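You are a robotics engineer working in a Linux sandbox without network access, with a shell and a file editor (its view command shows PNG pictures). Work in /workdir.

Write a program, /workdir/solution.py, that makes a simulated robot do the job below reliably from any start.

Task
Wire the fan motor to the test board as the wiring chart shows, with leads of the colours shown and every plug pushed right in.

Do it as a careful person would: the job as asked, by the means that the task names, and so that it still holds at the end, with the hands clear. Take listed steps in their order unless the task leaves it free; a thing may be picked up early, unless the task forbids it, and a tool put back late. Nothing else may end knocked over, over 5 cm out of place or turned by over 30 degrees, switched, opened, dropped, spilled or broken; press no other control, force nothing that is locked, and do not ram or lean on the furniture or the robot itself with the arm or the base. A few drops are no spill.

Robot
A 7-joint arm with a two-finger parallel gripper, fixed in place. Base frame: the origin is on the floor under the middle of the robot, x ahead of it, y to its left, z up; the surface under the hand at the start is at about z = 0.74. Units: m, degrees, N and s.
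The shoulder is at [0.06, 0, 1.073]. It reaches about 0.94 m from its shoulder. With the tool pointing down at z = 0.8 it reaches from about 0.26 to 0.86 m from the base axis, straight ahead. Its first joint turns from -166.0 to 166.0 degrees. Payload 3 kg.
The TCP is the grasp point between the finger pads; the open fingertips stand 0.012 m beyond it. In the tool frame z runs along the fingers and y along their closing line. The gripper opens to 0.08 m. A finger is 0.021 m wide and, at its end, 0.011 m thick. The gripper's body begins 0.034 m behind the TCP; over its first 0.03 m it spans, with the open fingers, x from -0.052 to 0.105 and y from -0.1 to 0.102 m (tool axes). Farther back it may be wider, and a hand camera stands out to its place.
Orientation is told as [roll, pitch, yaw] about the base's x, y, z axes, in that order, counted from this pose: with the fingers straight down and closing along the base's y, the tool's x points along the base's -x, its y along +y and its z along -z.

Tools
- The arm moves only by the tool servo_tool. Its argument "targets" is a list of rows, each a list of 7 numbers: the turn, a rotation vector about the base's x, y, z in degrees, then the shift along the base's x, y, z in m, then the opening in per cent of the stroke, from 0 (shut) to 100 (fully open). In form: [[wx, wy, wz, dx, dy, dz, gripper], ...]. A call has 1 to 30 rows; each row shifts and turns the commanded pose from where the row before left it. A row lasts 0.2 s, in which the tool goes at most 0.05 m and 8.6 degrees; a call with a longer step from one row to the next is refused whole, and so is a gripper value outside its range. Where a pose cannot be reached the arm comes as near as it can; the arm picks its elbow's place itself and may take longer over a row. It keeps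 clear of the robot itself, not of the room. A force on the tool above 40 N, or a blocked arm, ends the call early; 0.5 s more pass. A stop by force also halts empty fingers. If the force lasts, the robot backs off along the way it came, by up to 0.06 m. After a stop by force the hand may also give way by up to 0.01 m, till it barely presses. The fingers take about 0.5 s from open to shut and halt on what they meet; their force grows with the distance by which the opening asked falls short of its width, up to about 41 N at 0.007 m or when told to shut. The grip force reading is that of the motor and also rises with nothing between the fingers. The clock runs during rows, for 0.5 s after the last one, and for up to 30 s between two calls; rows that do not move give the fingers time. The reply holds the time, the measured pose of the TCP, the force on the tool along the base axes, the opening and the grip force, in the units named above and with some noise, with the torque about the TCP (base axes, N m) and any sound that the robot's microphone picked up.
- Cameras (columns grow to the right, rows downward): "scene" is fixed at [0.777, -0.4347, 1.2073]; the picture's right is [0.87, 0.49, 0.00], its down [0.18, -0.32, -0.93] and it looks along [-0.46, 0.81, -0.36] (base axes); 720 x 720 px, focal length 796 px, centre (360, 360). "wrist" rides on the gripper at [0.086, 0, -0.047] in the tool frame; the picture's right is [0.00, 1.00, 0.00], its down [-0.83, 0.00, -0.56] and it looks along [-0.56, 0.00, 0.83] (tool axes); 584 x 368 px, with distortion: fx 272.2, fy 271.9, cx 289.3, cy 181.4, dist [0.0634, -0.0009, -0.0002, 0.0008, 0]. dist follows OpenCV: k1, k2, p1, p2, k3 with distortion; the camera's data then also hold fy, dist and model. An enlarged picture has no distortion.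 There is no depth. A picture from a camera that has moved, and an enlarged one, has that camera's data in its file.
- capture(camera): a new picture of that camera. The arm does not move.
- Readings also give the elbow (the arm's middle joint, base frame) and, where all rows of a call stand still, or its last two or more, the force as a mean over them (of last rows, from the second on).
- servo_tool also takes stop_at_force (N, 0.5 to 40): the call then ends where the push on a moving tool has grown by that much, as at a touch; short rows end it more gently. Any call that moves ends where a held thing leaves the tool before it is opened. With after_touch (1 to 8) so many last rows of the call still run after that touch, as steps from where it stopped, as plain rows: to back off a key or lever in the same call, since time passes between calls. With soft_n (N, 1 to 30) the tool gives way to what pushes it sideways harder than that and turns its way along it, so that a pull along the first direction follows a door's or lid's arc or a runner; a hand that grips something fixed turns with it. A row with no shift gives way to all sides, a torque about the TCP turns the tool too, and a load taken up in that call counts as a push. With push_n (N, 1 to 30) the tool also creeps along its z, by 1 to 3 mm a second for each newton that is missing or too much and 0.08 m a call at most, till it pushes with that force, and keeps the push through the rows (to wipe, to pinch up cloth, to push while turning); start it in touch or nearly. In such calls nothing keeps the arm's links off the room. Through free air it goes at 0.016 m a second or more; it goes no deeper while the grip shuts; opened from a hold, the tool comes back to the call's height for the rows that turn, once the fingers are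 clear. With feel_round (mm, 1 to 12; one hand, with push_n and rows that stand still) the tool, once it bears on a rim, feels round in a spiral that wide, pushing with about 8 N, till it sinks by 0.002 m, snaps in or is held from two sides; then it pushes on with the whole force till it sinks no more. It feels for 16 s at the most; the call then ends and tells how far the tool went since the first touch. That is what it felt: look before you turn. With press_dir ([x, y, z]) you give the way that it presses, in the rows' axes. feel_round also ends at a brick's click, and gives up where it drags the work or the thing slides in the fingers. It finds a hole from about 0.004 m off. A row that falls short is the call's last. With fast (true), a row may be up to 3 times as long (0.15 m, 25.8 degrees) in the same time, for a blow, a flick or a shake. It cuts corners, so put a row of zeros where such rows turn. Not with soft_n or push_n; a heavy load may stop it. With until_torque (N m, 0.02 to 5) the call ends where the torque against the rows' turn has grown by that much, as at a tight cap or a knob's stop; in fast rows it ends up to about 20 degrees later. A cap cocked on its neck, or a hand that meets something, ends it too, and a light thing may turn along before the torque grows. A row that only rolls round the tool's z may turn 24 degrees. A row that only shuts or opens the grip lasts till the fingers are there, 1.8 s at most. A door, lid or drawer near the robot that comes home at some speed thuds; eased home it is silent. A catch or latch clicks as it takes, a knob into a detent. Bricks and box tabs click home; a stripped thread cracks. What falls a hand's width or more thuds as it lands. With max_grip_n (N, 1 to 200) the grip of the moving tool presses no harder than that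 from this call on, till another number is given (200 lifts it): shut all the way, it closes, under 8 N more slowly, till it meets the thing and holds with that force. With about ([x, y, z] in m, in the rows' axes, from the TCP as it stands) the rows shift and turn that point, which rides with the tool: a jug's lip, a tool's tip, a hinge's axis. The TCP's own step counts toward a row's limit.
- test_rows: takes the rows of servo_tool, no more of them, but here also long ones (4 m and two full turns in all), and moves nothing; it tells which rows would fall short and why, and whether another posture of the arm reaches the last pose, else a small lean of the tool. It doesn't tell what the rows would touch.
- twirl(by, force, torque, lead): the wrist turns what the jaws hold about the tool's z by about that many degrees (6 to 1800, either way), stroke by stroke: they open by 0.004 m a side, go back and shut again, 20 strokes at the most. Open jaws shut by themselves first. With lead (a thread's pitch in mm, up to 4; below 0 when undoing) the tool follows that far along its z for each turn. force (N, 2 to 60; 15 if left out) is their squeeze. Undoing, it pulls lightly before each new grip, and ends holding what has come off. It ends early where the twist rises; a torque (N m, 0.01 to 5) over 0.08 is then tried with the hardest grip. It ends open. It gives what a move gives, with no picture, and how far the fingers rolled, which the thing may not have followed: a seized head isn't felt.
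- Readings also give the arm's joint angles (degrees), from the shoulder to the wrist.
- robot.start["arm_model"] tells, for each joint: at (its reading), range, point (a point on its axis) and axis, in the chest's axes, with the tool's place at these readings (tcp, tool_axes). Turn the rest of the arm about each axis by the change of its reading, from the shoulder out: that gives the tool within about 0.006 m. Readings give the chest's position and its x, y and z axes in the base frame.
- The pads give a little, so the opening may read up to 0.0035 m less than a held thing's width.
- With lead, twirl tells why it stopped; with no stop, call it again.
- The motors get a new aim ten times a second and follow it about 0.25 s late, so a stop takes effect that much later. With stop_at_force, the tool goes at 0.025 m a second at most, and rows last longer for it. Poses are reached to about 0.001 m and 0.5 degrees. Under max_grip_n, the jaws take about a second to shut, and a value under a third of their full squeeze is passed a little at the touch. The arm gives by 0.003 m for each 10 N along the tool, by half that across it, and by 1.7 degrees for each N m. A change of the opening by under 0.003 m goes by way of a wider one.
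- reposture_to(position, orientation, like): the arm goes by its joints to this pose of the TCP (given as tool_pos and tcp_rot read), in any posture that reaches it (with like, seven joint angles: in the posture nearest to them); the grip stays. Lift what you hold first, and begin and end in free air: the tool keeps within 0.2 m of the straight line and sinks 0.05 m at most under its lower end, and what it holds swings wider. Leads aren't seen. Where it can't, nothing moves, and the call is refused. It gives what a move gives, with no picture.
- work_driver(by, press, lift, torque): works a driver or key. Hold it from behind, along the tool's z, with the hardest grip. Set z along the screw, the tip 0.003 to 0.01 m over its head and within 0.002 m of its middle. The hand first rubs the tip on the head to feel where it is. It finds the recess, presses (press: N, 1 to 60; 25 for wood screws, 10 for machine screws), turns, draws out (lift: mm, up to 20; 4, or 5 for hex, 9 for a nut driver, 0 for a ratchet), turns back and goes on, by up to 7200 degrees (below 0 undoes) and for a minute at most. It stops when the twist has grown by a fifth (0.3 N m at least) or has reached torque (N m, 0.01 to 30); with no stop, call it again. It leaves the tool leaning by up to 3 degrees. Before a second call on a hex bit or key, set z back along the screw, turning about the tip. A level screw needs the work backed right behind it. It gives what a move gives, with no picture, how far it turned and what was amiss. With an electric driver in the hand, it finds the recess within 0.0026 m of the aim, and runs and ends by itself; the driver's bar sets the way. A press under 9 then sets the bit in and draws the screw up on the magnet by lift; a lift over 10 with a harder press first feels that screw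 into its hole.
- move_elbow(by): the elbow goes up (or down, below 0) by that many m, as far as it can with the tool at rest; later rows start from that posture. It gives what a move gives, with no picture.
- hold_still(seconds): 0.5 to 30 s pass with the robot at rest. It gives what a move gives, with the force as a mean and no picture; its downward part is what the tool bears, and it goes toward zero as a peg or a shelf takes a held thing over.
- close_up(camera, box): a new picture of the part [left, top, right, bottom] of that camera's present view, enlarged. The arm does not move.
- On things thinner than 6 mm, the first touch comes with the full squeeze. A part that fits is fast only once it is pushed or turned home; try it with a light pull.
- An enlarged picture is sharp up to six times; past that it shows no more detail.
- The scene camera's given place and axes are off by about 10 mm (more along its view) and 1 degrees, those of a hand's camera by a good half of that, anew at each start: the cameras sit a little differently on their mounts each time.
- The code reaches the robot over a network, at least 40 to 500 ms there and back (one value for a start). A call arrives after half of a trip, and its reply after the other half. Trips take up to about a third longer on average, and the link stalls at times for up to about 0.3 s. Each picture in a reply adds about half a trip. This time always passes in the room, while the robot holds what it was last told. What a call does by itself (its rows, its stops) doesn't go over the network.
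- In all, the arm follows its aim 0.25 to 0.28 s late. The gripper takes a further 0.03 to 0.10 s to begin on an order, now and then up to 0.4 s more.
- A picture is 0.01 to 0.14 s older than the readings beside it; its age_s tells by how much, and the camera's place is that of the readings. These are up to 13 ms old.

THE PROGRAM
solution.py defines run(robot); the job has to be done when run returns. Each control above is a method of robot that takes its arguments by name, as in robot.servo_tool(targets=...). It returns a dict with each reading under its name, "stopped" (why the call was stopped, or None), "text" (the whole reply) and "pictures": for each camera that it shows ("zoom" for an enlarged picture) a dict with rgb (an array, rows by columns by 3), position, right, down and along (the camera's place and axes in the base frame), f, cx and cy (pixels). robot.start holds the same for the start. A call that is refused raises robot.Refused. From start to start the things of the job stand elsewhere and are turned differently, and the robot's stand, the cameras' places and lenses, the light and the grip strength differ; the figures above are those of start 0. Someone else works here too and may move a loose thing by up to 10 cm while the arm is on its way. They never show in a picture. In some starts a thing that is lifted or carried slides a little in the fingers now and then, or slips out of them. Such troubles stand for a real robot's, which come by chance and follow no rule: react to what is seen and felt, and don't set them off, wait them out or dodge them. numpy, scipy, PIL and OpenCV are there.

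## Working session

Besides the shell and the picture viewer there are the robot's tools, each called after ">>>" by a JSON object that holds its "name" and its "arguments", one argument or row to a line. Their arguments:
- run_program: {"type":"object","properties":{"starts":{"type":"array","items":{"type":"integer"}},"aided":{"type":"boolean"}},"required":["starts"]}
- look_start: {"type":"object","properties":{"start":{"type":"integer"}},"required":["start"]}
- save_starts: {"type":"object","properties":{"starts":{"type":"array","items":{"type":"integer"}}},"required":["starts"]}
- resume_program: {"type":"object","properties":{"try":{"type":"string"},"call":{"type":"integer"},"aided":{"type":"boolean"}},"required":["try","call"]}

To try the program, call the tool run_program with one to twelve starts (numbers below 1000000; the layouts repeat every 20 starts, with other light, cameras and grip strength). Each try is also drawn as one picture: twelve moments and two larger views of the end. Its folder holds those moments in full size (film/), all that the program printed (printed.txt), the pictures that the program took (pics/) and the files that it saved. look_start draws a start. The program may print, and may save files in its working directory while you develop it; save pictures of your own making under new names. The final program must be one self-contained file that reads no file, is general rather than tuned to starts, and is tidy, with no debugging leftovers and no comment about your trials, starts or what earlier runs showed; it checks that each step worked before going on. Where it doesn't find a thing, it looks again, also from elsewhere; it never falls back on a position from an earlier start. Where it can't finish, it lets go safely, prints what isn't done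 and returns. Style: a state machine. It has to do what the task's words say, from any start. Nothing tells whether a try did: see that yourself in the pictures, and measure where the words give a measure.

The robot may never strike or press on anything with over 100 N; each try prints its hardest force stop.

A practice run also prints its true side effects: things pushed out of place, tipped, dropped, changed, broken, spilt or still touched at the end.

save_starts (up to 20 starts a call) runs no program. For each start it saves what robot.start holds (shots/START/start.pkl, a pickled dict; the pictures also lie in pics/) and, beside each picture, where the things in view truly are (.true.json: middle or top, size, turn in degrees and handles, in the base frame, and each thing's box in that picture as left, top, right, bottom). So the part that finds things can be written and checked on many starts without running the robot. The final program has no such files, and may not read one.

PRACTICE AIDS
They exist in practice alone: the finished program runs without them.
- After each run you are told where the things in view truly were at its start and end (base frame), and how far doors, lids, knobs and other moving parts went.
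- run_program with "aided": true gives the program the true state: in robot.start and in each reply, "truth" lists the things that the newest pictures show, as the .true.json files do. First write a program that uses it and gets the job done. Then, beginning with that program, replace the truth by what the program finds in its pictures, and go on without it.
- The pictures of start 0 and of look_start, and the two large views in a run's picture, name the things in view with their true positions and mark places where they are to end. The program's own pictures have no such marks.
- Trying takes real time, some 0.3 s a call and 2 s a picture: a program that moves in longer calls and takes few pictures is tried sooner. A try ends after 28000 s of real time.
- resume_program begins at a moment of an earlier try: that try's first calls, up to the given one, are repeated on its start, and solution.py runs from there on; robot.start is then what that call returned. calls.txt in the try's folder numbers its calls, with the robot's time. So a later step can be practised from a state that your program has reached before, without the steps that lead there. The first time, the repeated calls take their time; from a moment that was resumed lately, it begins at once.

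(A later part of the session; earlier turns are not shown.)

```bash
cd /workdir && cat src/10_base.py
```

```text
"""Wire the fan motor to the test board with the test leads, as the wiring chart shows."""
import collections
import contextlib
import copy
import functools
import itertools

import cv2
import numpy as np
from scipy import ndimage
from scipy.optimize import least_squares
from scipy.spatial.transform import Rotation

# Sizes of the equipment, in metres.
BENCH_Z = 0.74
SOCKET_PITCH = 0.037
SOCKET_HEIGHT = 0.045
DISC_WIDTH = 0.0143
BOARD_HEIGHT = 0.080
BOX_SOCKETS = (10, 4)
CHART_LEAN = 20.0
PLUG_RADIUS = 0.006
PIN_LENGTH = 0.018
BODY_LENGTH = 0.026
TAIL_LENGTH = 0.038
CABLE_RADIUS = 0.002
CABLE_LENGTH = 0.424
CABLE_STEP = 0.008
HANGING = 0.49
COLOURS = ("red", "yellow", "black")

# The hand.
STROKE = 0.08
SHUT = 0.0008
GENTLE_GRIP, FIRM_GRIP, FULL_GRIP = 7, 18, 200
FINGER_TIP = 0.012
FINGER_HALF = 0.0105
FINGER_THICK = 0.011
GRIP_BACK = 0.0155
CAMERA_AT = np.array([0.0864, 0.0, -0.0473])
FRAME = (0, 0, 584, 368)
TOOL_DOWN = np.diag([-1.0, 1.0, -1.0])
UP = np.array([0.0, 0.0, 1.0])


class Trouble(Exception):
    """A step did not work; the text says which."""


def unit(v):
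    return v / np.linalg.norm(v, axis=-1, keepdims=True)


def heading(degrees):
    a = np.radians(degrees)
    return np.array([np.cos(a), np.sin(a), 0.0])


def bearing(v):
    return np.degrees(np.arctan2(v[1], v[0]))


def ramp(values, low, high):
    return np.clip((values - low) / (high - low), 0.0, 1.0)


def wrap(degrees):
    return (degrees + 180.0) % 360.0 - 180.0


def attitude(yaw, pitch=0.0, roll=0.0):
    """Tool axes for a hand that faces along yaw; below zero, pitch leans the hand back."""
    return Rotation.from_euler("xyz", [roll, pitch, yaw], degrees=True).as_matrix() @ TOOL_DOWN


def moved(pose, shift):
    return pose[0] + shift, pose[1]


def turn_between(start, end):
    return Rotation.from_matrix(end[1] @ start[1].T).as_rotvec(degrees=True)


def between(start, end, share):
    turn = Rotation.from_rotvec(share * turn_between(start, end), degrees=True)
    return start[0] + share * (end[0] - start[0]), turn.as_matrix() @ start[1]


class Frame:
    """Axes on the bench: x into the face of the board, y to the left, z up from the bench top."""

    def __init__(self, origin=(0.0, 0.0, BENCH_Z), yaw=0.0):
        self.origin = np.array(origin, float)
        self.axes = Rotation.from_euler("z", yaw, degrees=True).as_matrix()

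    def pose(self, position, axes):
        return self.axes.T @ (np.asarray(position) - self.origin), self.axes.T @ axes


class Arm:
    """Moves the hand to poses in a frame, and keeps the last readings."""

    def __init__(self, robot):
        self.robot = robot
        self.frame = Frame()
        self.reply = robot.start
        self.gap = STROKE
        self.snapped = False
        self.aim = self.pose

    def use_frame(self, frame):
        old = self.frame
        self.aim = frame.pose(old.origin + old.axes @ self.aim[0], old.axes @ self.aim[1])
        self.frame = frame

    @property
    def pose(self):
        roll, pitch, yaw = self.reply["tcp_rot"]
        return self.frame.pose(self.reply["tool_pos"], attitude(yaw, pitch, roll))

    @property
    def force(self):
        return self.frame.axes.T @ self.reply.get("mean force", self.reply["force"])

    @property
    def opening(self):
        return self.reply["opening"]

    def note(self, reply):
        """Keep a reply, and the sound of a plug going home."""
        self.reply = reply
        self.snapped |= "snap" in str(reply.get("heard"))

    def row(self, start, end):
        turn, shift = turn_between(start, end), end[0] - start[0]
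        percent = np.clip(100.0 * self.gap / STROKE, 0.0, 100.0)
        return np.r_[self.frame.axes @ turn, self.frame.axes @ shift, percent].tolist()

    def move(self, *poses, gap=None, step=0.045, rest=0, **options):
        """Go through the poses in straight lines. False if the hand was stopped or fell short."""
        if gap is not None:
            self.gap, options = gap, {"max_grip_n": FULL_GRIP, **options}
        way = [self.aim]
        for start, end in zip([self.aim, *poses], poses):
            count = int(max(np.linalg.norm(end[0] - start[0]) / step, np.linalg.norm(turn_between(start, end)) / 8.4))
            way += [between(start, end, share) for share in np.linspace(0, 1, count + 2)[1:]]
        way += way[-1:] * (rest if poses else max(rest, 1))
        for first in range(0, len(way) - 1, 30):
            part = way[first:first + 31]
            self.note(self.robot.servo_tool(targets=list(map(self.row, part, part[1:])), **options))
            self.aim = part[-1]
            if self.reply["stopped"]:
                self.aim = self.aim_after_stop(part[0], part[-1])
                return False
            if self.distance_to(self.aim) > 0.007 or np.abs(turn_between(self.pose, self.aim)).max() > 3:
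                self.aim = self.pose
                return False
        return True

    def glide(self, pose):
        """Speed up and slow down over the time of one swing of a hanging lead, so that it is not set swinging."""
        count = int(np.linalg.norm(pose[0] - self.aim[0]) / 0.03) + 1
        shares = np.convolve(np.ones(count), [0.5, 1, 1, 1, 1, 1, 1, 0.5]).cumsum()
        return self.move(*[between(self.aim, pose, share) for share in shares / shares[-1]])

    def creep(self, pose, force, step=0.005, most=15.0):
        """Go slowly to a pose, past touches that give way. False if something holds the hand back."""
        left = []
        while not self.move(pose, step=step, stop_at_force=force) and self.reply["stopped"]:
            left.append(self.distance_to(pose))
            if len(left) > 5 or (len(left) > 1 and left[-2] - left[-1] < 0.002) or np.linalg.norm(self.force) > most:
                return False
        return True

    def squeeze(self, force=FULL_GRIP):
        self.move(gap=0.0, rest=2, max_grip_n=force)

    def give_way(self):
        """Go a little way with whatever pulls or pushes the hand sideways."""
        push = self.force.clip(-10, 10) * (1, 1, 0)
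        self.move(self.pose, rest=1)
        if np.linalg.norm(push) > 3.0:
            self.creep(moved(self.aim, 0.002 * push), 6.0)

    def unwind(self, height):
        """If the upper arm has wound far round, draw the hand in at this height and set the elbow upright."""
        if abs(self.reply["joint angles"][2]) > 48:
            way = float(bearing(self.reply["tool_pos"]))
            near, _ = self.frame.pose(0.43 * heading(way) + (BENCH_Z + height) * UP, TOOL_DOWN)
            self.move((near, attitude(0, -12)), rest=1)
            position, turn = [list(map(float, self.reply[name])) for name in ("tool_pos", "tcp_rot")]
            upright = [way, -30.0, 0.0, 130.0, 0.0, 80.0, way - turn[2]]
            with contextlib.suppress(self.robot.Refused):
                self.robot.reposture_to(position=position, orientation=turn, like=upright)
            self.move(rest=15)

    def distance_to(self, pose):
        return np.linalg.norm(self.pose[0] - pose[0])

    def allowing_lag(self, pose):
        """The aim that brings the hand to this position if it lags as it does now."""
        return moved(self.aim, pose[0] - self.pose[0])

    def feel_round(self, direction):
        """Press along a direction and feel round for a hole."""
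        self.note(self.robot.servo_tool(targets=[[0.0] * 7] * 3, push_n=12, feel_round=7,
                                        press_dir=(self.frame.axes @ direction).tolist()))
        self.aim = self.pose

    def aim_after_stop(self, start, end):
        position, axes = self.pose
        if "row's line" in self.reply["stopped"] and np.allclose(start[1], end[1], atol=1e-3):
            along = unit(end[0] - start[0] + 1e-12)
            return start[0] + along * ((position - start[0]) @ along), end[1]
        return position, axes


class View:
    """An undistorted picture of the hand's camera, with the camera's corrected pose."""

    def __init__(self, picture, frame, mount, hand=None, gap=STROKE):
        self.rgb = picture["rgb"]
        self.hand, self.gap = hand, gap
        self.f = picture["f"]
        self.centre = np.array([picture["cx"], picture["cy"]]) - 0.5
        left, _, right = np.linalg.svd(np.array([picture["right"], picture["down"], picture["along"]]).T)
        self.given = frame.pose(picture["position"], left @ right)
        self.set_mount(mount)

    def set_mount(self, mount):
        position, axes = self.given
        self.position = position + axes @ mount[:3]
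        self.axes = axes @ Rotation.from_rotvec(mount[3:6]).as_matrix()

    def depth(self, points):
        return (points - self.position) @ self.axes[:, 2]

    def project(self, points):
        q = (points - self.position) @ self.axes
        return self.centre + self.f * q[..., :2] / np.maximum(q[..., 2:], 1e-4)

    def rays(self, pixels):
        xy = (np.asarray(pixels, float) - self.centre) / self.f
        return np.concatenate([xy, np.ones_like(xy[..., :1])], -1) @ self.axes.T

    def on_level(self, pixels, height):
        rays = self.rays(pixels)
        return self.position + rays * (height - self.position[2]) / np.minimum(rays[..., 2:], -1e-3)

    def ground(self):
        """Where each pixel's ray meets the bench."""
        return self.on_level(np.mgrid[:self.rgb.shape[1], :self.rgb.shape[0]].T, 0.0)

    def homography(self, corner, across, down):
        """From the cells (column, row) of a flat grid to pixels."""
        lens = np.array([[self.f, 0, self.centre[0]], [0, self.f, self.centre[1]], [0, 0, 1]])
        return lens @ self.axes.T @ np.column_stack([across, down, corner - self.position])

    def clear(self):
        """One where the fingers do not hide the room."""
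        mask = np.ones(self.rgb.shape[:2], np.float32)
        for side in (1, -1):
            corners = np.array([[x, side * (self.gap / 2 + y), z] for x in (-0.011, 0.011)
                                for y, z in ((-0.002, 0.013), (0.013, 0.013), (0.0, -0.034), (0.033, -0.034))])
            pixels = self.project(self.hand[0] + corners @ self.hand[1].T)
            cv2.fillConvexPoly(mask, cv2.convexHull(pixels.astype(np.int32)), 0)
        return mask

    def against_bench(self):
        """The picture divided by the colour of the bench round each pixel, and that colour's brightness."""
        rgb = cv2.GaussianBlur(self.rgb.astype(np.float32), (0, 0), 0.6) + 4
        shade = rgb / rgb.mean(2, keepdims=True)
        usual = shade[self.ground()[..., 0] < 0][::7]
        for _ in range(3):
            tint = np.median(usual, axis=0)
            off = np.abs(usual - tint).max(1)
            usual = usual[off <= np.percentile(off, 70)]
        plain = (np.abs(shade - tint).max(2) < 0.07) * self.clear + 1e-4
        sums = cv2.resize(np.dstack([rgb * plain[..., None], plain]), None, None, 0.25, 0.25, cv2.INTER_AREA)
        sums = cv2.resize(cv2.GaussianBlur(sums, (0, 0), 0.005 * self.f / self.position[2]), plain.shape[::-1])
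        return rgb * sums[..., 3:] / sums[..., :3], sums[..., 1] / sums[..., 3]

    def shine(self):
        """How much each pixel looks like part of a thin bright streak, as on a plug's pin."""
        white = self.against_bench[0].min(2)
        streaks = cv2.morphologyEx(white, cv2.MORPH_TOPHAT, np.ones((7, 7)))
        return ramp(np.minimum(streaks, white - 0.95), 0.06, 0.25).astype(np.float32) * self.clear

    def paint(self):
        """For each pixel: how red, yellow and black it is against the bench, and how much it counts."""
        (r, g, b), light = np.moveaxis(self.against_bench[0], 2, 0), self.against_bench[1]
        glare = 1 + ramp(g * light, 130, 250)
        red = ramp(glare * (r - g - np.maximum(g - b, 0)) / r, 0.19, 0.45)
        yellow = ramp(glare * (g - b - 0.7 * np.abs(r - g)) / g, 0.16, 0.38)
        hue = np.minimum(*[cv2.GaussianBlur(np.log(c / g), (0, 0), 0.9) for c in (r, b)])
        black = ramp(hue - 0.04 * np.clip(np.log(np.maximum(r, g)), -1.0, 0.3), 0.016, 0.04)
        black *= 1 - np.maximum.reduce([ramp(r / g, 1.15, 1.3), yellow, self.shine])
        tinged = ramp(r / g, 1.06, 1.12) * ramp(-g, -0.8, -0.65) * (1 - np.maximum(red, yellow))
        black = np.maximum(black, 0.7 * tinged)
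        counts = np.maximum.reduce([1 - self.shine, red, yellow])
        return np.dstack([red, yellow, black, counts]).astype(np.float32) * self.clear[..., None]

    def sample(self, layer, points):
        pixels = self.project(points.reshape(-1, 3)).astype(np.float32)
        values = cv2.remap(layer, np.resize(pixels, (len(pixels) // 256 + 1, 256, 2)), None, cv2.INTER_LINEAR)
        return values.reshape(-1, *layer.shape[2:])[:len(pixels)].reshape(points.shape[:-1] + layer.shape[2:])

    def paint_at(self, points):
        return self.sample(self.paint, points)

    def without(self, plugs):
        """The same view, in which the pixels of these plugs do not count."""
        view = copy.copy(self)
        view.paint = self.paint.copy()
        for plug in plugs:
            if self.depth(plug.middle) > 0.03:
                corners = self.project(plug.hull()).astype(np.float32)
                cv2.fillConvexPoly(view.paint, np.round(cv2.convexHull(corners)).astype(np.int32), 0)
        return view


class Eye:
    """The hand's camera, with the error of its mount once that is measured."""

    def __init__(self, arm):
        self.arm = arm
        self.mount = np.zeros(6)

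    def look(self, box=FRAME):
        reply = self.arm.robot.close_up(camera="wrist", box=[int(b) for b in box])
        return View(reply["pictures"]["zoom"], self.arm.frame, self.mount, self.arm.pose, self.arm.opening)


def pose_for_camera(place, axes):
    return np.asarray(place) - axes @ CAMERA_AT, axes
```

```bash
cd /workdir && cat src/50_grips.py src/60_order.py src/40_cables.py
```

```text
# ---------------------------------------------------------------- room for the hand

def standing_points(first, second):
    """Points on things that stand up from the bench, by stereo between two views side by side."""
    cell, middle = 0.001, (first.position + second.position) / 2
    base = (second.position - first.position) * (1, 1, 0)
    across, down = unit(base) * cell, np.cross(UP, unit(base)) * cell
    corner = middle * (1, 1, 0) + (0.08, 0, 0) - 300 * across - 200 * down
    flats = []
    for view in (first, second):
        picture = np.dstack([np.log(view.rgb + 8.0) * 46, view.paint[..., 3] - view.paint[..., :2].max(2)])
        flats.append(cv2.warpPerspective(picture, view.homography(corner, across, down), (600, 400),
                                         flags=cv2.INTER_LINEAR | cv2.WARP_INVERSE_MAP))
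    left, right = [np.clip(128 + 3 * (flat - cv2.GaussianBlur(flat, (0, 0), 6))[..., :3], 0, 255).astype(np.uint8)
                   for flat in flats]
    matcher = cv2.StereoSGBM_create(-6, 48, 5, 600, 2400, 1, 31, 15, 150, 1, cv2.STEREO_SGBM_MODE_HH)
    shift = matcher.compute(left, right) / 16 * cell
    edges = np.abs(cv2.Sobel(cv2.GaussianBlur(flats[0][..., 1], (0, 0), 1.0), -1, 1, 0)) > 8
    counts = cv2.erode(np.minimum(flats[0][..., 3], flats[1][..., 3]), np.ones((7, 7))) > 0.7
    rows, cols = np.nonzero(edges & counts & (shift > 0))
    ground = corner + cols[:, None] * across + rows[:, None] * down
    share = shift[rows, cols] / (shift[rows, cols] + np.linalg.norm(base))
    points = ground + (first.position - ground) * share[:, None]
    beside = (points[:, 1] > 0.035) | (points[:, 1] < -0.56)
    return points[beside & (points[:, 2] > 0.018) & (points[:, 0] < 0.03)]


class Relief:
    """How high the solid things stand over each spot of the bench."""

    CELL = 0.002
    CORNER = np.array([-0.5, -0.85])

    def __init__(self, sockets, standing, seated, loose):
        self.heights = np.zeros((350, 600), np.float32)
        self.add(standing + 0.004 * UP, 0.012)
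        ends = sockets[max(sockets)][0][1] - 0.028, sockets[1][0][1] + 0.025
        for front, top in ((-0.003, BOARD_HEIGHT + 0.003), (0.032, 0.25)):
            (row, first), (_, last) = self.cells(np.array([[front, y] for y in ends]))
            self.heights[row:, first:last] = top
        for plug in seated:
            self.add(plug.at(np.arange(-BODY_LENGTH, 0, 0.002)) + 0.007 * UP, 0.008)
            self.add(plug.at(np.arange(-TAIL_LENGTH, 0, 0.002)) + 0.003 * UP, 0.004)
        for plug in loose:
            self.add(plug.at(np.arange(-BODY_LENGTH, -0.003, 0.002)) + 0.001 * UP, 0.004)
            self.add(plug.at(np.arange(-TAIL_LENGTH + 0.004, PIN_LENGTH - 0.002, 0.002)), 0.0)

    def cells(self, points):
        cells = np.round((points[..., :2] - self.CORNER) / self.CELL).astype(int)
        return np.clip(cells, 0, np.array(self.heights.shape) - 1)

    def add(self, points, radius):
        layer = np.zeros_like(self.heights)
        np.maximum.at(layer, tuple(self.cells(points).T), points[:, 2])
        disc = cv2.getStructuringElement(cv2.MORPH_ELLIPSE, (2 * round(radius / self.CELL) + 1,) * 2)
        self.heights = np.maximum(self.heights, cv2.dilate(layer, disc))

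    def clearance(self, pose, gap):
        points = pose[0] + hand_points(round(gap, 3)) @ pose[1].T
        return (points[:, 2] - self.heights[tuple(self.cells(points).T)]).min()


@functools.cache
def hand_points(gap):
    """Points on the underside of the hand, in the tool's axes."""
    def plate(xs, ys, z):
        return [(x, y, z) for x in np.linspace(*xs, int(np.ptp(xs) / 0.004) + 2)
                for y in np.linspace(*ys, int(np.ptp(ys) / 0.004) + 2)]

    points = plate((-0.021, 0.021), (-0.095, 0.095), -0.034) + plate((-0.029, 0.029), (-0.104, 0.104), -0.05)
    points += plate((-0.052, -0.029), (-0.022, 0.022), -0.047) + plate((0.03, 0.105), (-0.024, 0.024), -0.046)
    for side, z in itertools.product((1, -1), np.linspace(FINGER_TIP, -0.034, 7)):
        outer = gap / 2 + FINGER_THICK + 0.35 * (FINGER_TIP - z)
        points += plate((-FINGER_HALF, FINGER_HALF), (side * gap / 2, side * outer), z)
    return np.array(points)


Hold = collections.namedtuple("Hold", "purpose cost point direction radius")
Grip = collections.namedtuple("Grip", "cost hold pose gap entry")


def holds(plug, views):
    """Where to take a lead: by the plug to plug it in, or by the plug or the cable to lay it aside first."""
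    yield Hold("plug in", 0.0, plug.at(-GRIP_BACK), plug.axis, PLUG_RADIUS)
    yield Hold("plug in", 0.7, plug.at(-GRIP_BACK - 0.005), plug.axis, PLUG_RADIUS)
    for cost, point in ((2.5, plug.middle), (2.7, plug.at(-0.002))):
        yield Hold("lay aside", cost, point, plug.axis * np.copysign(1, plug.axis[0]), PLUG_RADIUS)
    *_, (paths, costs) = follow_cable(views, plug, 24)
    path = paths[costs.argmin()]
    for k in range(3, 24, 2):
        along = unit((path[k - 1] - path[k + 1]) * (1, 1, 0))
        yield Hold("lay aside", 3.0 + 0.06 * k, path[k], along * np.copysign(1, along[0]), CABLE_RADIUS)


def pose_over(point, axes, tip_height):
    """The pose whose fingers pass the point and end at this height."""
    height = tip_height - FINGER_TIP * axes[2, 2] + FINGER_HALF * abs(axes[2, 0])
    return point + axes[:, 2] * (height - point[2]) / axes[2, 2], axes


def stiffness(cables):
    """How hard it is to bend cables aside at these points: hardest right behind a seated plug."""
    return (cables[:, 2] > 0.026) / (0.012 + (-TAIL_LENGTH - cables[:, 0]).clip(0))


def way_in(over, cables, relief):
    """The best pose at the height of this one for the shut fingers to come down between the cables."""
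    position, axes = over
    side = unit(axes[:, 1] * (1, 1, 0))
    level = np.column_stack([np.cross(side, UP), side])
    tips = position + FINGER_TIP * axes[:, 2]
    cables = cables[cables[:, 2] > tips[2]]
    spots = ((cables - tips) @ level)[:, None]
    steps = np.array(list(itertools.product(np.arange(-0.036, 0.037, 0.003), repeat=2)))
    room = (np.abs(spots - steps) - (FINGER_HALF, FINGER_THICK)).max(2).min(0, initial=1.0)
    crossed = (np.abs(spots - steps / 2) < np.abs(steps) / 2 + (FINGER_HALF, 0.0)).all(2)
    costs = 25 * np.linalg.norm(steps * (1.0, 1.3), axis=1) + 4 * ramp(-room, -0.005, 0.001) ** 2
    costs += 3 * (crossed * np.abs(spots[..., 1]) * stiffness(cables)[:, None]).max(0, initial=0.0)
    for k in np.argsort(costs)[:60]:
        way = [moved(over, share * level @ steps[k]) for share in (1.0, 0.5)]
        if all(relief.clearance(pose, 0.0) > 0.0 for pose in way):
            return way[0], costs[k]
    return over, np.inf


def grip_options(hold, cables):
    """Ways to set the fingers round a hold, as (cost, pose, gap): turned, leaning, and more or less open."""
    point, rise, raised = hold.point, np.degrees(np.arcsin(hold.direction[2])), hold.point[2] > 0.009
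    turns = (0, 8, -8, 16, -16, 24, -24) + (36, -36) * (hold.radius == CABLE_RADIUS)
    rolls = (0, 18, 30) if raised and hold.purpose == "lay aside" else (0,)
    for turn, lean, roll in itertools.product(turns, (6, 11, 16), rolls):
        yaw = wrap(bearing(hold.direction) + turn)
        axes = attitude(yaw, -lean - rise, -np.copysign(roll, yaw))
        awkward = (turn / 18) ** 2 + ((lean - 6) / 12) ** 2 + (rise / 25) ** 2 + roll / 9
        awkward += (yaw / (90 if yaw > 0 else 75)) ** 4 + 3 * ramp(-point[0], 0.24, 0.31)
        ahead, aside, above = ((cables - point) @ np.column_stack([heading(yaw), heading(yaw + 90), UP])).T
        beside = np.abs(ahead + above.clip(0) * np.tan(np.radians(lean))) < FINGER_HALF + 0.003
        for margin in (0.006, 0.004, 0.0025):
            gap = 2 * (hold.radius + margin) + 0.024 * abs(np.sin(np.radians(turn))) + 0.004 * (abs(turn) > 30)
            pressed = (gap / 2 + FINGER_THICK + 0.002 + 0.25 * above.clip(0) - np.abs(aside)).clip(0) * beside
            on_cable = ((pressed > 0) & (above < 0.003)).sum() > 3
            pinched = beside & (np.abs(aside) < gap / 2) & (above > 0.009 - 2 * hold.radius) & (above < 0.011)
            cost = (hold.cost + awkward + 150 * (0.006 - margin) + on_cable * (0.4 + (lean / 10) ** 2)
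                    + 2.5 * ramp(pinched.sum(), 3, 25) + (pressed * stiffness(cables)).max(initial=0.0))
            tips = max(point[2] + hold.radius - 0.011, 0.0042 if on_cable else 0.0004 + hold.radius / 10)
            tips = max(tips, (gap / 2 + FINGER_THICK + 0.002) * abs(axes[2, 1]))
            thin = on_cable and hold.radius == CABLE_RADIUS
            if -105 < yaw < 135 and tips < max(point[2], hold.radius) - 0.0008 and (raised or not thin):
                yield cost + 2 * thin, pose_over(point, axes, tips), gap


def plan_grip(hold, relief, cables, best):
    """The best grip on a hold for which the hand has room, if it beats the best so far."""
    off_line = np.cross(cables - hold.point, hold.direction)
    cables = cables[np.linalg.norm(off_line * (0.6, 0.6, 1.0), axis=1) > 0.0045]
    for cost, pose, gap in sorted(grip_options(hold, cables), key=lambda option: option[0]):
        if cost < best.cost and relief.clearance(pose, gap + 0.002) >= 0.0:
            entry, detour = way_in(pose_over(hold.point, pose[1], hold.point[2] + hold.radius + 0.003), cables, relief)
            if cost + detour < best.cost:
                best = Grip(cost + detour, hold, pose, gap, entry)
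    return best


def free_place(pose, ahead, clutter, relief, anchor):
    """The best pose near this one to lay down a plug that lies some way ahead of the hand; its cable must reach."""
    def cost(position):
        apart = (clutter - position)[:, :2] @ pose[1][:2, :2] / (0.035, 0.022)
        hand = position - ahead
        crowd = np.log1p(np.exp(-(apart ** 2).sum(1)).sum()) + 10 * (relief.clearance((hand, pose[1]), 0.03) < 0)
        strain = 8 * ramp(abs(position[1] - anchor[1]), 0.18, 0.33) + 4 * ramp(-hand[0], 0.22, 0.3)
        return crowd + strain + 10 * abs(position[1] - pose[0][1])

    rows = np.clip(pose[0][1] + np.arange(-0.12, 0.121, 0.015), -0.52, -0.01)
    places = [np.array([x, y, pose[0][2]]) for x in (-0.11, -0.135, -0.16) for y in rows]
    return min(places, key=cost) - ahead, pose[1]


def landing(views, wire, sockets):
    """The socket for a hanging lead's held plug, and how its other plug should lie: on a clear spot near its own."""
    cell, corner = 0.002, np.array([-0.30, -0.62, 0.004])
    crowds = []
    for view in views:
        grid = view.homography(corner, heading(0) * cell, heading(90) * cell)
        flat = cv2.warpPerspective(view.paint, grid, (146, 360), flags=cv2.INTER_LINEAR | cv2.WARP_INVERSE_MAP)
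        leads = flat[..., :3].max(2)
        crowd = leads + 4 * cv2.morphologyEx(leads, cv2.MORPH_OPEN, np.ones((5, 5))) + 0.5 * (1 - flat[..., 3])
        crowds.append(cv2.GaussianBlur(crowd, (0, 0), 0.026 / cell, sigmaY=0.017 / cell))
    y, x = np.mgrid[:360, :146] * cell + corner[1::-1, None, None]
    common = 9 * np.min(crowds, 0) + 0.3 * ((x + 0.14) / 0.06) ** 2
    common[(x < -0.22) | (x > -0.085) | (y < -0.54) | (y > 0.015)] = np.inf
    choices = []
    for first, second in (wire.ends, wire.ends[::-1]):
        here, there = sockets[first][0][1], sockets[second][0][1]
        costs = common + 1.2 * np.exp(-((y - here) / 0.06) ** 2) + 0.5 * ((y - here) * (there - here) < 0)
        costs += ((y - there) / 0.22) ** 2 + 3 * ramp(np.hypot(x + TAIL_LENGTH, y - here), 0.17, 0.30)
        best = np.unravel_index(costs.argmin(), costs.shape)
        slant = max(4 * (abs(y[best] - here) - 0.10), -0.15)
        axis = unit(np.array([1.0, slant * np.sign(y[best] - here), 0.0]))
        nose = np.array([x[best], y[best], PLUG_RADIUS]) + axis * BODY_LENGTH / 2
        choices.append((costs[best], first, Plug(wire.colour, nose, axis)))
    return min(choices)[1:]


# ---------------------------------------------------------------- the order of work

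def hanging_cable(first, second):
    """Roughly where a cable runs, seen from above, between plugs in two sockets."""
    t = np.linspace(0, 1, 60)[:, None]
    reach = 0.5 * CABLE_LENGTH * (1 - (np.linalg.norm(first - second) / CABLE_LENGTH) ** 2) ** 0.8
    return first + (second - first) * t * t * (3 - 2 * t) - heading(0) * (TAIL_LENGTH + 4 * reach * t * (1 - t))


def likely_leads(plugs):
    """The loose plugs in groups that seem to belong to one lead each: alike in colour, and side by side."""
    def doubt(pair):
        apart = pair[0].nose - pair[1].nose
        return np.linalg.norm(apart) + 2 * abs(apart @ (pair[0].axis + pair[1].axis))

    leads, left = [], list(plugs)
    for a, b in sorted(itertools.combinations(plugs, 2), key=doubt):
        if a.colour == b.colour and a in left and b in left:
            leads.append((a, b))
            left = [plug for plug in left if plug not in (a, b)]
    return leads + [(plug,) for plug in left]


def rank_moves(leads, wires, sockets):
    """Each way to go on, as (cost, plug, wire). The cost is for the loose plugs that finished cables will cover."""
    @functools.cache
    def covers(wire, lead):
        path = hanging_cable(*[sockets[n][0] for n in wire.ends])
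        harms = []
        for plug in lead:
            apart = np.linalg.norm((path - plug.middle)[:, :2], axis=1).min()
            harms.append(np.exp(-(apart / 0.02) ** 2) * (1 + ramp(-plug.middle[0], 0.08, 0.13))
                         + np.exp(-(apart / 0.04) ** 2) * 1.5 * ramp(plug.middle[0], -0.08, -0.055))
        crossings = sum(np.linalg.norm((path - plug.at(-0.1))[:, :2], axis=1).min() < 0.03 for plug in lead)
        return (np.mean(harms) + min(harms) + 0.15 * crossings) * (1.5 if lead[0].colour == "black" else 1.0)

    def moves(leads, wires):
        for lead, wire in itertools.product(leads, wires):
            if lead[0].colour == wire.colour:
                others = leads - {lead}
                yield least(others, wires - {wire}) + sum(covers(wire, other) for other in others), lead, wire

    @functools.cache
    def least(leads, wires):
        return min((move[0] for move in moves(leads, wires)), default=0.0)

    def urgency(lead):
        """A lead that lies across the others only gets harder to take."""
        return 3 * ramp(min(abs(bearing(plug.axis)) for plug in lead), 45, 90)

    return [(cost - urgency(lead) + 0.3 * abs(plug.middle[1] - sockets[wire.ends[0]][0][1]), plug, wire)
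            for cost, lead, wire in moves(frozenset(leads), frozenset(wires)) for plug in lead]


# ---------------------------------------------------------------- the cables

def cable_points(views, place, reach):
    """The points round a place, and before the board, that every view shows on a cable."""
    low = place * (1, 1, 0) + (-reach, -reach, 0.002)
    high = np.minimum(place + (reach, reach, 0.06), (-0.004, np.inf, np.inf))
    points = np.stack(np.meshgrid(*[np.arange(a, b, 0.002) for a, b in zip(low, high)]), -1).reshape(-1, 3)
    paints = np.array([view.paint_at(points) for view in views])
    total = paints.sum(0)
    bare = (paints[..., 3] - paints[..., :3].max(2)).sum(0)
    return points[(total[:, 3] > 1.8) & (bare < 0.2 * total[:, 3]) & (total[:, :3].max(1) > 0.55 * total[:, 3])]


def follow_cable(views, plug, steps):
    """Grow smooth paths from a plug's tail along its colour; after each step yield the paths and their costs."""
    index = COLOURS.index(plug.colour)
    bends = np.radians([angle * heading(360 * k / count)[:2] for angle, count in
                        ((0, 1), (7, 6), (15, 10), (25, 14), (37, 14)) for k in range(count)])
    paths, costs = plug.at(np.array([[CABLE_STEP, 0.0]]) - TAIL_LENGTH), np.zeros(1)
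    for _ in range(steps):
        ahead = unit(paths[:, -1] - paths[:, -2])
        side = unit(np.cross(UP, ahead) + 1e-6)
        ways = unit(ahead[:, None] + np.tan(bends) @ np.stack([side, np.cross(ahead, side)], 1))
        ends = (paths[:, -1:] + CABLE_STEP * ways).reshape(-1, 3)
        paints = np.array([view.paint_at(ends) for view in views])
        bare = (paints[..., 3] - (paints[..., index] + paints[..., :3].max(-1)) / 2).sum(0)
        cost = (costs[:, None] + 1.5 * (bends ** 2).sum(1)).ravel() + (bare + 0.2) / (paints[..., 3].sum(0) + 0.5)
        cost += 0.7 * ends[:, 2].clip(0) + 0.4 * ramp(-ends[:, 2], 0.0, 0.005) + ramp(ends[:, 0], -0.004, 0.0)
        order = np.argsort(cost)[:3000]
        cells = np.round(ends[order] / 0.003) @ (1e6, 1e3, 1) + 1e9 * np.round(ways[..., 0].flat[order])
        best = order[np.sort(np.unique(cells, return_index=True)[1])[:200]]
        paths, costs = np.concatenate([paths[best // len(bends)], ends[best, None]], axis=1), cost[best]
        yield paths, costs


def joining_costs(views, plug, others):
    """For each other plug, the cost of the best two paths from the tails that meet to make one cable's length."""
    count, joins = round(CABLE_LENGTH / CABLE_STEP), []
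    outward = list(follow_cable(views, plug, count))
    for other in others:
        inward, least = list(follow_cable(views, other, count)), np.inf
        for first, second in itertools.product(range(0, count, 2), range(count)):
            excess = (first + second + 1 - count) * CABLE_STEP
            if abs(excess) < 0.025:
                (paths, costs), (other_paths, other_costs) = outward[first], inward[second]
                off = ((paths[:, None, -2:] - other_paths[:, :-3:-1]) ** 2).sum((2, 3)) / 0.0057 ** 2
                least = min(least, (costs[:, None] + other_costs + off).min() + (excess / 0.02) ** 2)
        joins.append(least)
    return np.array(joins)


def other_end(views, seated, expected, plugs, strangers, all_seen):
    """Which plug shares a seated plug's cable: by the cable, and by lying newly near where it is expected."""
    if len(plugs) < 2 and all_seen:
        return plugs[0]
    doubts = joining_costs(views, seated, plugs).clip(0, 20)
    for k, plug in enumerate(plugs):
        doubts[k] += 3 * np.log1p(plug.apart_from(expected) / 0.03)
        doubts[k] += 12 * any(plug.apart_from(stranger) < 0.005 for stranger in strangers)
    best, second = np.sort(np.r_[doubts, np.inf, np.inf])[:2]
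    return plugs[doubts.argmin()] if best < min(second - 1.5, 25 if all_seen else 14) else None
```

```bash
cd /workdir && cat dev/hook.py dev/lg.sh dev/u.py dev/o2.py dev/r; python3 dev/sm.py runs/020_start166 | cut -c1-260
```

```text
# ---- development only
def _hook():
    import pickle, time, builtins
    np.set_printoptions(precision=4, suppress=True, linewidth=200)
    log = open('log.txt', 'w'); jl = open('joints.txt', 'w'); t0 = time.time(); ctx = {'n': 0}
    def say(*a):
        builtins.print(*a, file=log, flush=True)
    globals()['print'] = lambda *a: (say('!!', *a), builtins.print(*a) if str(a[0]).startswith('Not') else None)
    move = Arm.move
    def logged(self, *poses, **k):
        p0 = self.pose[0]; ok = move(self, *poses, **k); r = self.reply
        if k.get('stop_at_force') == 21.0: ctx['trav'] = round(float(self.pose[0][0] - p0[0]) * 1000, 1)
        if not ok and not r['stopped']: say('!! # SHORT'); say('   ', r['text'][200:600].replace('\n', ' '))
        if r['stopped'] and 'limit' in r['stopped']: say('!! HARD', r['stopped'][15:80])
        if not ctx.get('loud') and r.get('heard'): say('!! heard', r['heard'])
        if 'pop' in str(r.get('heard')) or 'thud' in str(r.get('heard')): say('!! heard', r['heard'])
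        jl.write('%d %s %s\n' % (ctx['n'], (self.pose[0] * 1000).round(), np.round(r['joint angles']))); jl.flush()
        if ctx.get('loud') or not ok:
            e = Rotation.from_matrix(self.pose[1] @ TOOL_DOWN).as_euler('xyz', degrees=True)
            say('   t%.0f' % r['time'], 'p', (self.pose[0] * 1000).round(1), 'aim-p', ((self.aim[0] - self.pose[0]) * 1000).round(1), e.round(1), 'F', self.force.round(1), 'op', r['opening'], r['grasp_force'], r.get('heard', ''), (r['stopped'] or '')[:70])
        return ok
    Arm.move = logged
    feel = Arm.feel_round
    def felt(self, d):
        feel(self, d); say('!! # F')
    Arm.feel_round = felt
    unwind = Arm.unwind
    def unw(self, p):
        j = self.reply['joint angles']; unwind(self, p)
        if j is not self.reply['joint angles']: say('!! UNWIND', np.round(j), np.round(self.reply['joint angles']))
    Arm.unwind = unw
    jc = joining_costs
    def jcl(*a):
        c = jc(*a); say('!! # ends', np.sort(c)[:3].round(1).clip(0, 99)); return c
    globals()['joining_costs'] = jcl
    look = Eye.look
    def seen(self, *a):
        v = look(self, *a); ctx['views'].append(dict(v.__dict__)); return v
    Eye.look = seen
    def wrap_state(name):
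        f = getattr(Job, name)
        def g(self):
            ctx['views'] = []; ctx['trav'] = None; ctx['loud'] = name not in ('survey', 'find_board', 'find_neighbours', 'read_chart'); ctx['n'] += 1
            say('== %d %s t=%.0f real=%.0f' % (ctx['n'], name, self.arm.reply['time'], time.time() - t0))
            try:
                return f(self)
            finally:
                P = lambda p: None if p is None else (p.colour, p.nose, p.axis, p.score)
                if name == 'survey':
                    say('   ', ' '.join('%s%.2f(%d,%d,%d;%d)' % (p.colour[0], p.score, *(p.middle * 1000), bearing(p.axis)) for p in self.loose))
                    say('!! #', ' '.join('B%d(%d,%d,%d;%d)%s' % (k, *(p.middle * 1000), bearing(p.axis), '' if p in self.loose else '?') for k, p in self.free_ends.items())) if self.free_ends else None
                if name in ('insert', 'push_home') and self.held: say('!! depth', self.depth(), 'snap' if self.arm.snapped else '')
                if name == 'press_again': say('!! # P%d' % (len(self.unpressed) + 1), ctx.get('trav'))
                if name == 'lay' and self.laid: say('!! # land', self.socket, (self.laid.middle * 1000).round(), round(bearing(self.laid.axis)))
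                if name == 'withdraw':
                    out = []
                    for k, p in sorted(self.seated.items()):
                        f2 = fit_plug([v.without([q for q in self.seated.values() if q is not p]) for v in self.views], p)
                        out.append('%d%s%.1f(%.1f)' % (k, p.colour[0], f2.score, (f2.nose - p.nose)[0] * 1000))
                    say('!! END', len(self.seated), ' '.join(out))
                if name == 'choose' and self.grip and self.grip.pose:
                    gr = self.grip
                    say('   ', self.plug.colour, (self.plug.middle * 1000).round(), 'yaw %.0f' % bearing(self.plug.axis), '->', self.wire.ends, 'cost %.2f gap %.3f' % (gr.cost, gr.gap), Rotation.from_matrix(gr.pose[1] @ TOOL_DOWN).as_euler('xyz', degrees=True).round(), (gr.pose[0] * 1000).round(1), 'entry', ((gr.entry[0] - gr.pose[0]) * 1000).round(), gr.hold.purpose, gr.hold.cost)
                if ctx['views'] and name != 'find_board':
                    pickle.dump(dict(origin=self.arm.frame.origin, axes=self.arm.frame.axes, sockets=self.sockets, views=ctx['views'], standing=self.standing, loose=[P(p) for p in self.loose], seated={k: P(p) for k, p in self.seated.items()}, leads=[], free_ends={k: P(p) for k, p in self.free_ends.items()}, laid=P(self.laid), held=P(self.held), plug=P(self.plug), socket=self.socket, mount=self.eye.mount, wires=[(w.colour, *w.ends) for w in self.wires]), open('s%03d_%s.pkl' % (ctx['n'], name), 'wb'))
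        setattr(Job, name, g)
    Job.MOST_SETBACKS = 25
    for name in STATES:
        if hasattr(Job, name): wrap_state(name)
STATES = 'find_board read_chart find_neighbours survey choose approach reach take unplug press_again lift lay carry insert push_home release put_down withdraw inspect press'.split()
_hook()
#!/bin/bash
# lg.sh run from to
awk -v a=$2 -v b=$3 '/^== /{n=$2} n>=a&&n<=b' /workdir/runs/$1/log.txt | sed 's/stopped in row/STOP/; s/: the force on the tool changed.*//; s/  */ /g; s/\[ /[/g' | cut -c1-${4:-170}
import sys,json,glob,pickle,os,cv2,numpy as np
np.set_printoptions(precision=4,suppress=True,linewidth=200)
def load_src(*skip):
    g={'__name__':'sol'}
    for f in sorted(glob.glob('/workdir/src/*.py')):
        exec(compile(open(f).read(),f,'exec'),g)
    return g
globals().update({k:v for k,v in load_src().items() if not k.startswith('__')})
def pic(f):
    d=json.load(open(f[:-4]+'.json'));d={k:(np.array(v) if isinstance(v,list) else v) for k,v in d.items()}
    d['rgb']=cv2.imread(f)[:,:,::-1].copy();return d
def board_of(run):
    for l in open(run+'/printed.txt'):
        if l.startswith('board ['):
            import re;o,y,m=re.match(r"board (\[.*?\]) (\S+) (\[.*?\])",l).groups();o,y,m=eval(o),eval(y),eval(m);return Frame(o,y),np.array(m)
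def view(f,fr=None,m=None):
    if fr is None:
        b=board_of(os.path.dirname(os.path.dirname(f)));fr,m=b if b else (Frame(),np.zeros(6))
    return View(pic(f),fr,m)
def sheet(ims,cols,out='/workdir/v/a.png',sc=1):
    ims=[cv2.resize(i,None,fx=sc,fy=sc,interpolation=cv2.INTER_AREA if sc<1 else cv2.INTER_CUBIC) if sc!=1 else i for i in ims]
    ims=[np.dstack([i]*3) if i.ndim==2 else i for i in ims]
    H=max(i.shape[0] for i in ims);W=max(i.shape[1] for i in ims)
    ims=[cv2.copyMakeBorder(np.ascontiguousarray(i),0,H-i.shape[0],0,W-i.shape[1],0) for i in ims]
    while len(ims)%cols: ims.append(ims[0]*0)
    cv2.imwrite(out,np.vstack([np.hstack(ims[r:r+cols]) for r in range(0,len(ims),cols)])[:,:,::-1])
def data(run):
    d=pickle.load(open(run+'/data.pkl','rb'));vs=[]
    for x in d['views']:
        v=View.__new__(View);v.__dict__.update(x);vs.append(v)
    d['views']=vs;return d
def truth_plugs(n,d):
    out={}
    for cam in ('scene','wrist'):
        for t in json.load(open('/workdir/shots/%d/pics/000_%s.true.json'%(n%20,cam)))['things']:
            if t['name'].endswith(' plug'):
                p=d['axes'].T@(np.array(t['centre'])-d['origin']);yaw=wrap(90+t['yaw']-np.degrees(np.arctan2(d['axes'][1,0],d['axes'][0,0])))
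                out[tuple(t['centre'])]=(t['name'].split()[0],p,yaw)
    return list(out.values())
def state(run,n):
    f=glob.glob('/workdir/runs/%s/s%03d_*.pkl'%(run,n))[0];d=pickle.load(open(f,'rb'));vs=[]
    for x in d['views']:
        v=View.__new__(View);v.__dict__.update(x);vs.append(v)
    d['views']=vs;memo={};M=lambda p:p and memo.setdefault((p[0],tuple(p[1])),Plug(*p))
    d['loose']=[M(p) for p in d['loose']];d['seated']={k:M(p) for k,p in d['seated'].items()};d['held']=M(d['held']);d['plug']=M(d['plug']);d['leads']=[tuple(map(M,l)) for l in d['leads']]
    d['free_ends']={k:M(p) for k,p in d.get('free_ends',{}).items()};d['laid']=M(d.get('laid'))
    return d
def topx(P):return np.round(np.stack([(.22-P[...,1])/.00125,(.03-P[...,0])/.00125],-1)).astype(np.int32)
def dots(im,P,zmax=.08):
    P=P[np.argsort(P[:,2])];q=topx(P);ok=(q>=0).all(1)&(q[:,0]<im.shape[1])&(q[:,1]<im.shape[0])
    if ok.any():im[q[ok,1],q[ok,0]]=cv2.applyColorMap((P[ok,2]/zmax*255).clip(0,255).astype(np.uint8)[:,None],cv2.COLORMAP_JET)[:,0,::-1]
    return im
from u import *
def ortho(v,z,x0=0.03,x1=-0.36,y0=0.22,y1=-0.76,s=0.00125):
    H=v.homography(np.array([x0,y0,z]),np.array([0,-s,0]),np.array([-s,0,0]))
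    n=(int((y0-y1)/s),int((x0-x1)/s))
    im=cv2.warpPerspective(v.rgb,H,n,flags=cv2.INTER_LINEAR|cv2.WARP_INVERSE_MAP)
    ok=np.ones(v.rgb.shape[:2],np.uint8);ok[275:]=0
    m=cv2.warpPerspective(ok,H,n,flags=cv2.INTER_NEAREST|cv2.WARP_INVERSE_MAP)
    Y=y0-s*np.arange(n[0])[None];X=x0-s*np.arange(n[1])[:,None]
    w=m/(1e-3+(Y-v.position[1])**2+0*X)**4
    return im,w
def mosaic(vs,z=0.004,**k):
    o=[ortho(v,z,**k) for v in vs]
    return (sum(i*w[...,None] for i,w in o)/(1e-9+sum(w for i,w in o))[...,None]).astype(np.uint8)
if __name__=='__main__':
  ims=[]
  for r in ['008_start%d'%i for i in range(12,20)]:
    im=mosaic(data('../runs/'+r)['views'][:7])
    cv2.putText(im,r,(3,14),0,.5,(255,0,255),1);ims.append(im)
  sheet(ims,2)
#!/bin/bash
# run python from stdin with u.py available
cd /workdir/dev; exec python3 -
##### runs/020_start166 == 291 withdraw t=3462 real=3148 40
5  red [-130 -41 6] yaw 9 -> (2, 3) cost 0.00 gap 0.024 [0 -6 9] [-133.1 -41.2 14 ] entry [-1 0 14]  land 3 [-136.   -8.    6.] -8 d-5.5 d0.2S  ends [ 6.6 99.  99. ]  B2(-146,4,6;10)
15  red [-147 5 6] yaw 10 -> (2, 3) cost 0.97 gap 0.031 [0 -11 26] [-150.7 3.7 14.8] entry [-2 -1 14] d-5.0 d-1.7S
24  red [-119 -361 6] yaw -9 -> (4, 7) cost 0.00 gap 0.024 [0 -6 -9] [-122.3 -360.5 14 ] entry [-1 0 14]  land 4 [-136. -250.    6.] -9  F d-0.2S d-0.3S  ends [ 6.7  8.4 19. ]  B7(-145,-274,6;-57)
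34  red [-146 -274 6] yaw -57 -> (4, 7) cost 0.34 gap 0.024 [0 -6 -57] [-147.7 -271.4 14 ] entry [-1 1 14]  F d-0.0S d-0.1S
43  red [-63 -490 6] yaw 8 -> (1, 5) cost 0.00 gap 0.024 [0 -6 8] [-66.3 -490.9 14 ] entry [-1 0 14]  land 5 [-142.  -14.    6.] 8  F d1.4S d1.4S | UNWIND [-89. -37. 134. 117.  43.  38. -27.] [ 24. -41.  22. 149.  1  ends [ 7.2 10.8 64.5]  B1(-148,-10,6;46)
53  red [-149 -11 6] yaw 47 -> (1, 5) cost 0.07 gap 0.024 [0 -6 47] [-151.1 -13 14 ] entry [-1 -1 14] d-4.0 d-0.3S
62  yellow [-139 -407 6] yaw 9 -> (10, 13) cost 0.00 gap 0.024 [0 -6 9] [-142.7 -407.4 14 ] entry [-1 0 14]  land 10 [-138. -470.    6.] -8 d-10.1  F d-5.9S  ends [ 5.5 99.  99. ]  B13(-141,-462,6;-15)
72  yellow [-142 -462 6] yaw -15 -> (10, 13) cost 0.00 gap 0.024 [0 -6 -15] [-145 -461.4 14 ] entry [-1 0 14]  F d-0.9S d-0.9S
81  red [-88 -161 6] yaw 20 -> (6, 12) cost 0.18 gap 0.024 [0 -6 20] [-91.2 -162.4 14 ] entry [-1 -1 14]  land 6 [-172. -290.    6.] -1 d-3.8 d0.1S  B12(-191,-275,6;-43)
91  red [-191 -276 6] yaw -44 -> (6, 12) cost 0.12 gap 0.024 [0 -6 -44] [-193.6 -273.6 14 ] entry [-1 1 14] d-5.5 d-0.6S
100  black [-82 -296 6] yaw 27 -> (8, 11) cost 4.65 gap 0.016 [0 -6 41] [-242.3 -388.8 13.6] entry [2 6 6] lay aside 4.26
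106  black [-228 -424 6] yaw 68 -> (8, 11) cost 1.93 gap 0.020 [0 -6 68] [-228.9 -427.1 17.2] entry [-5 -12 11] | UNWIND [ 80. -22. -54. 104. -14.  77. -18.] [ 27. -36.  -9. 117.  -  land 11 [-110. -292.    6.] 5 d-4.4 d1.0S  B8(-159,-292,6;154)
116  black [-159 -293 6] yaw 155 -> (8, 11) cost 3.21 gap 0.016 [0 -6 -30] [-122.9 -310.2 13.6] entry [-1 1 11] lay aside 3.18  B8(-107,-325,6;97)
122  black [-108 -326 6] yaw 98 -> (8, 11) cost 4.07 gap 0.031 [0 -11 -66] [-108.6 -324.1 14.8] entry [-1 2 14] lay aside 2.5  B8(-158,-332,6;106)
128  black [-158 -332 6] yaw 107 -> (8, 11) cost 3.77 gap 0.016 [0 -6 52] [-149.7 -430 13.6] entry [-1 -1 12] lay aside 3.66  SHORT  B8(-148,-488,6;48)
134  black [-148 -488 6] yaw 49 -> (8, 11) cost 0.23 gap 0.024 [0 -6 49] [-150.4 -490.6 14 ] entry [-1 -1 14] d-5.2 d-0.5S
143  yellow [-90 -84 6] yaw 0 -> (9, 14) cost 3.10 gap 0.017 [0 -6 0] [-93.9 -83.6 17.2] entry [-7 9 11] | did not close on what they should.
148  yellow [-90 -80 6] yaw 0 -> (9, 14) cost 3.09 gap 0.017 [0 -6 0] [-93.4 -80.1 17.2] entry [-4 6 11] plug in 1.6 | did not close on what they should.
153  yellow [-89 -124 6] yaw -1 -> (9, 14) cost 3.70 gap 0.024 [0 -6 -1] [-92.5 -123.8 14 ] entry [-7 12 14] | did not close on what they should.
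158  yellow [-90 -76 6] yaw 2 -> (9, 14) cost 3.57 gap 0.016 [0 -6 3] [-164.2 -78.2 13.6] entry [-1 0 7] lay aside 3.42
164  yellow [-149 -166 6] yaw 29 -> (9, 14) cost 1.34 gap 0.024 [0 -6 29] [-152.5 -167.3 17.2] entry [6 -7 11]  land 9 [-140. -426.    6.] -7 d-4.0 d-0.1S  B14(-135,-378,6;-34)
174  yellow [-136 -379 6] yaw -34 -> (9, 14) cost 4.10 gap 0.024 [0 -6 -34] [-138.7 -376.8 17.2] entry [-12 -10 11] | did not close on what they should.  B14(-136,-380,6;-36)
179  yellow [-137 -381 6] yaw -36 -> (9, 14) cost 5.30 gap 0.019 [0 -6 -61] [-210.3 -288.3 13.6] entry [13 8 6] lay aside 3.7800000000  B14(-122,-208,11;6)
185  yellow [-122 -208 11] yaw 6 -> (9, 14) cost 3.68 gap 0.017 [0 2 6] [-129.6 -209 19.3] entry [-12 -1 14] plug in 0.7  F d1.3S d1.4S  P14 0.1  P13 0.1 | HARD 2: the force on the tool passed its limit at 40 N (the reading | heard pop  P12 -0.7  P11 None  P10
209  red [-11 -439 46] yaw -14 -> (6, 12) cost 4.35 gap 0.016 [0 -6 -41] [-103.6 -371.8 23.8] entry [-10 0 14] lay aside 3.78000000000  ends [5.7]  B12(-12,-438,49;-19)
215  red [-12 -438 49] yaw -20 -> (6, 12) cost 4.40 gap 0.016 [0 -6 -29] [-167.6 -330.2 13.6] entry [-1 0 8] lay aside 4.38  B12(-12,-437,49;-18)
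221  red [-13 -185 45] yaw 0 -> (6, 12) cost 0.70 gap 0.024 [0 -6 0] [-21.3 -185 53 ] entry [-1 0 14] plug in 0.7 | heard pop | the lead caught on something.
229  red [-137 -160 6] yaw -27 -> (6, 12) cost 3.27 gap 0.017 [0 -6 -27] [-140.6 -158.4 17.2] entry [12 -6 11] | the lead caught on something.
236  red [-113 -185 6] yaw -40 -> (6, 12) cost 0.23 gap 0.024 [0 -6 -40] [-115.3 -182.4 14 ] entry [-1 1 14] | the lead caught on something.
243  red [-111 -234 7] yaw -77 -> (6, 12) cost 1.91 gap 0.023 [0 -12 -69] [-111.8 -229.8 15.4] entry [6 -7 14] | the lead caught on something.
250  red [-111 -169 6] yaw -49 -> (6, 12) cost 0.54 gap 0.027 [0 -6 -41] [-113.4 -166.4 14 ] entry [1 -1 14] | the lead caught on something.
257  red [-146 -220 8] yaw -63 -> (6, 12) cost 1.44 gap 0.027 [0 -13 -71] [-147.4 -216 16.8] entry [2 -6 14] | the lead caught on something. | UNWIND [-29.  22.  50. 140. -35.  26.   7.] [  7. -41.  17. 150.  1
264  red [-204 -302 6] yaw -63 -> (6, 12) cost 2.19 gap 0.017 [0 -6 -63] [-205.7 -299.1 17.2] entry [6 1 11] | not down round the lead.
268  red [-219 -294 6] yaw -42 -> (6, 12) cost 2.16 gap 0.017 [0 -6 -42] [-221.3 -291.6 17.2] entry [8 -3 11] | not down round the lead.
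272  red [-234 -293 6] yaw -26 -> (6, 12) cost 1.64 gap 0.017 [0 -6 -26] [-237.8 -290.9 17.2] entry [8 -1 11] | not down round the lead.
276  red [-246 -295 6] yaw -15 -> (6, 12) cost 0.97 gap 0.020 [0 -6 -15] [-248.8 -294.1 14 ] entry [8 1 14] | not down round the lead.
280  red [-254 -303 6] yaw 4 -> (6, 12) cost 1.30 gap 0.024 [0 -6 4] [-257.2 -303.2 14 ] entry [4 6 14] | not down round the lead.
284  red [-259 -316 6] yaw 19 -> (6, 12) cost 1.51 gap 0.024 [0 -6 19] [-262.3 -317.2 14 ] entry [6 5 14] | not down round the lead. | UNWIND [ 16.  13.  56. 128.  -2.  62.  29.] [ 85. -33.  -7. 145. -1
288  red [-259 -329 6] yaw 28 -> (6, 12) cost 1.30 gap 0.024 [0 -6 28] [-261.9 -330.7 14 ] entry [5 6 14] | not down round the lead.
END 12 1r0.8(0.4) 2r0.8(-0.3) 3r0.8(-0.2) 4r0.7(-0.4) 5r0.7(-0.3) 7r0.8(-0.1) 8b0.5(-0.6) 9y0.7(-0.4) 10y0.7(-0.1) 11b0.5(0.2) 13y0.7(-0.3) 14y0.6(-0.0) | Not done: the red lead from socket 6 to socket 12.
```

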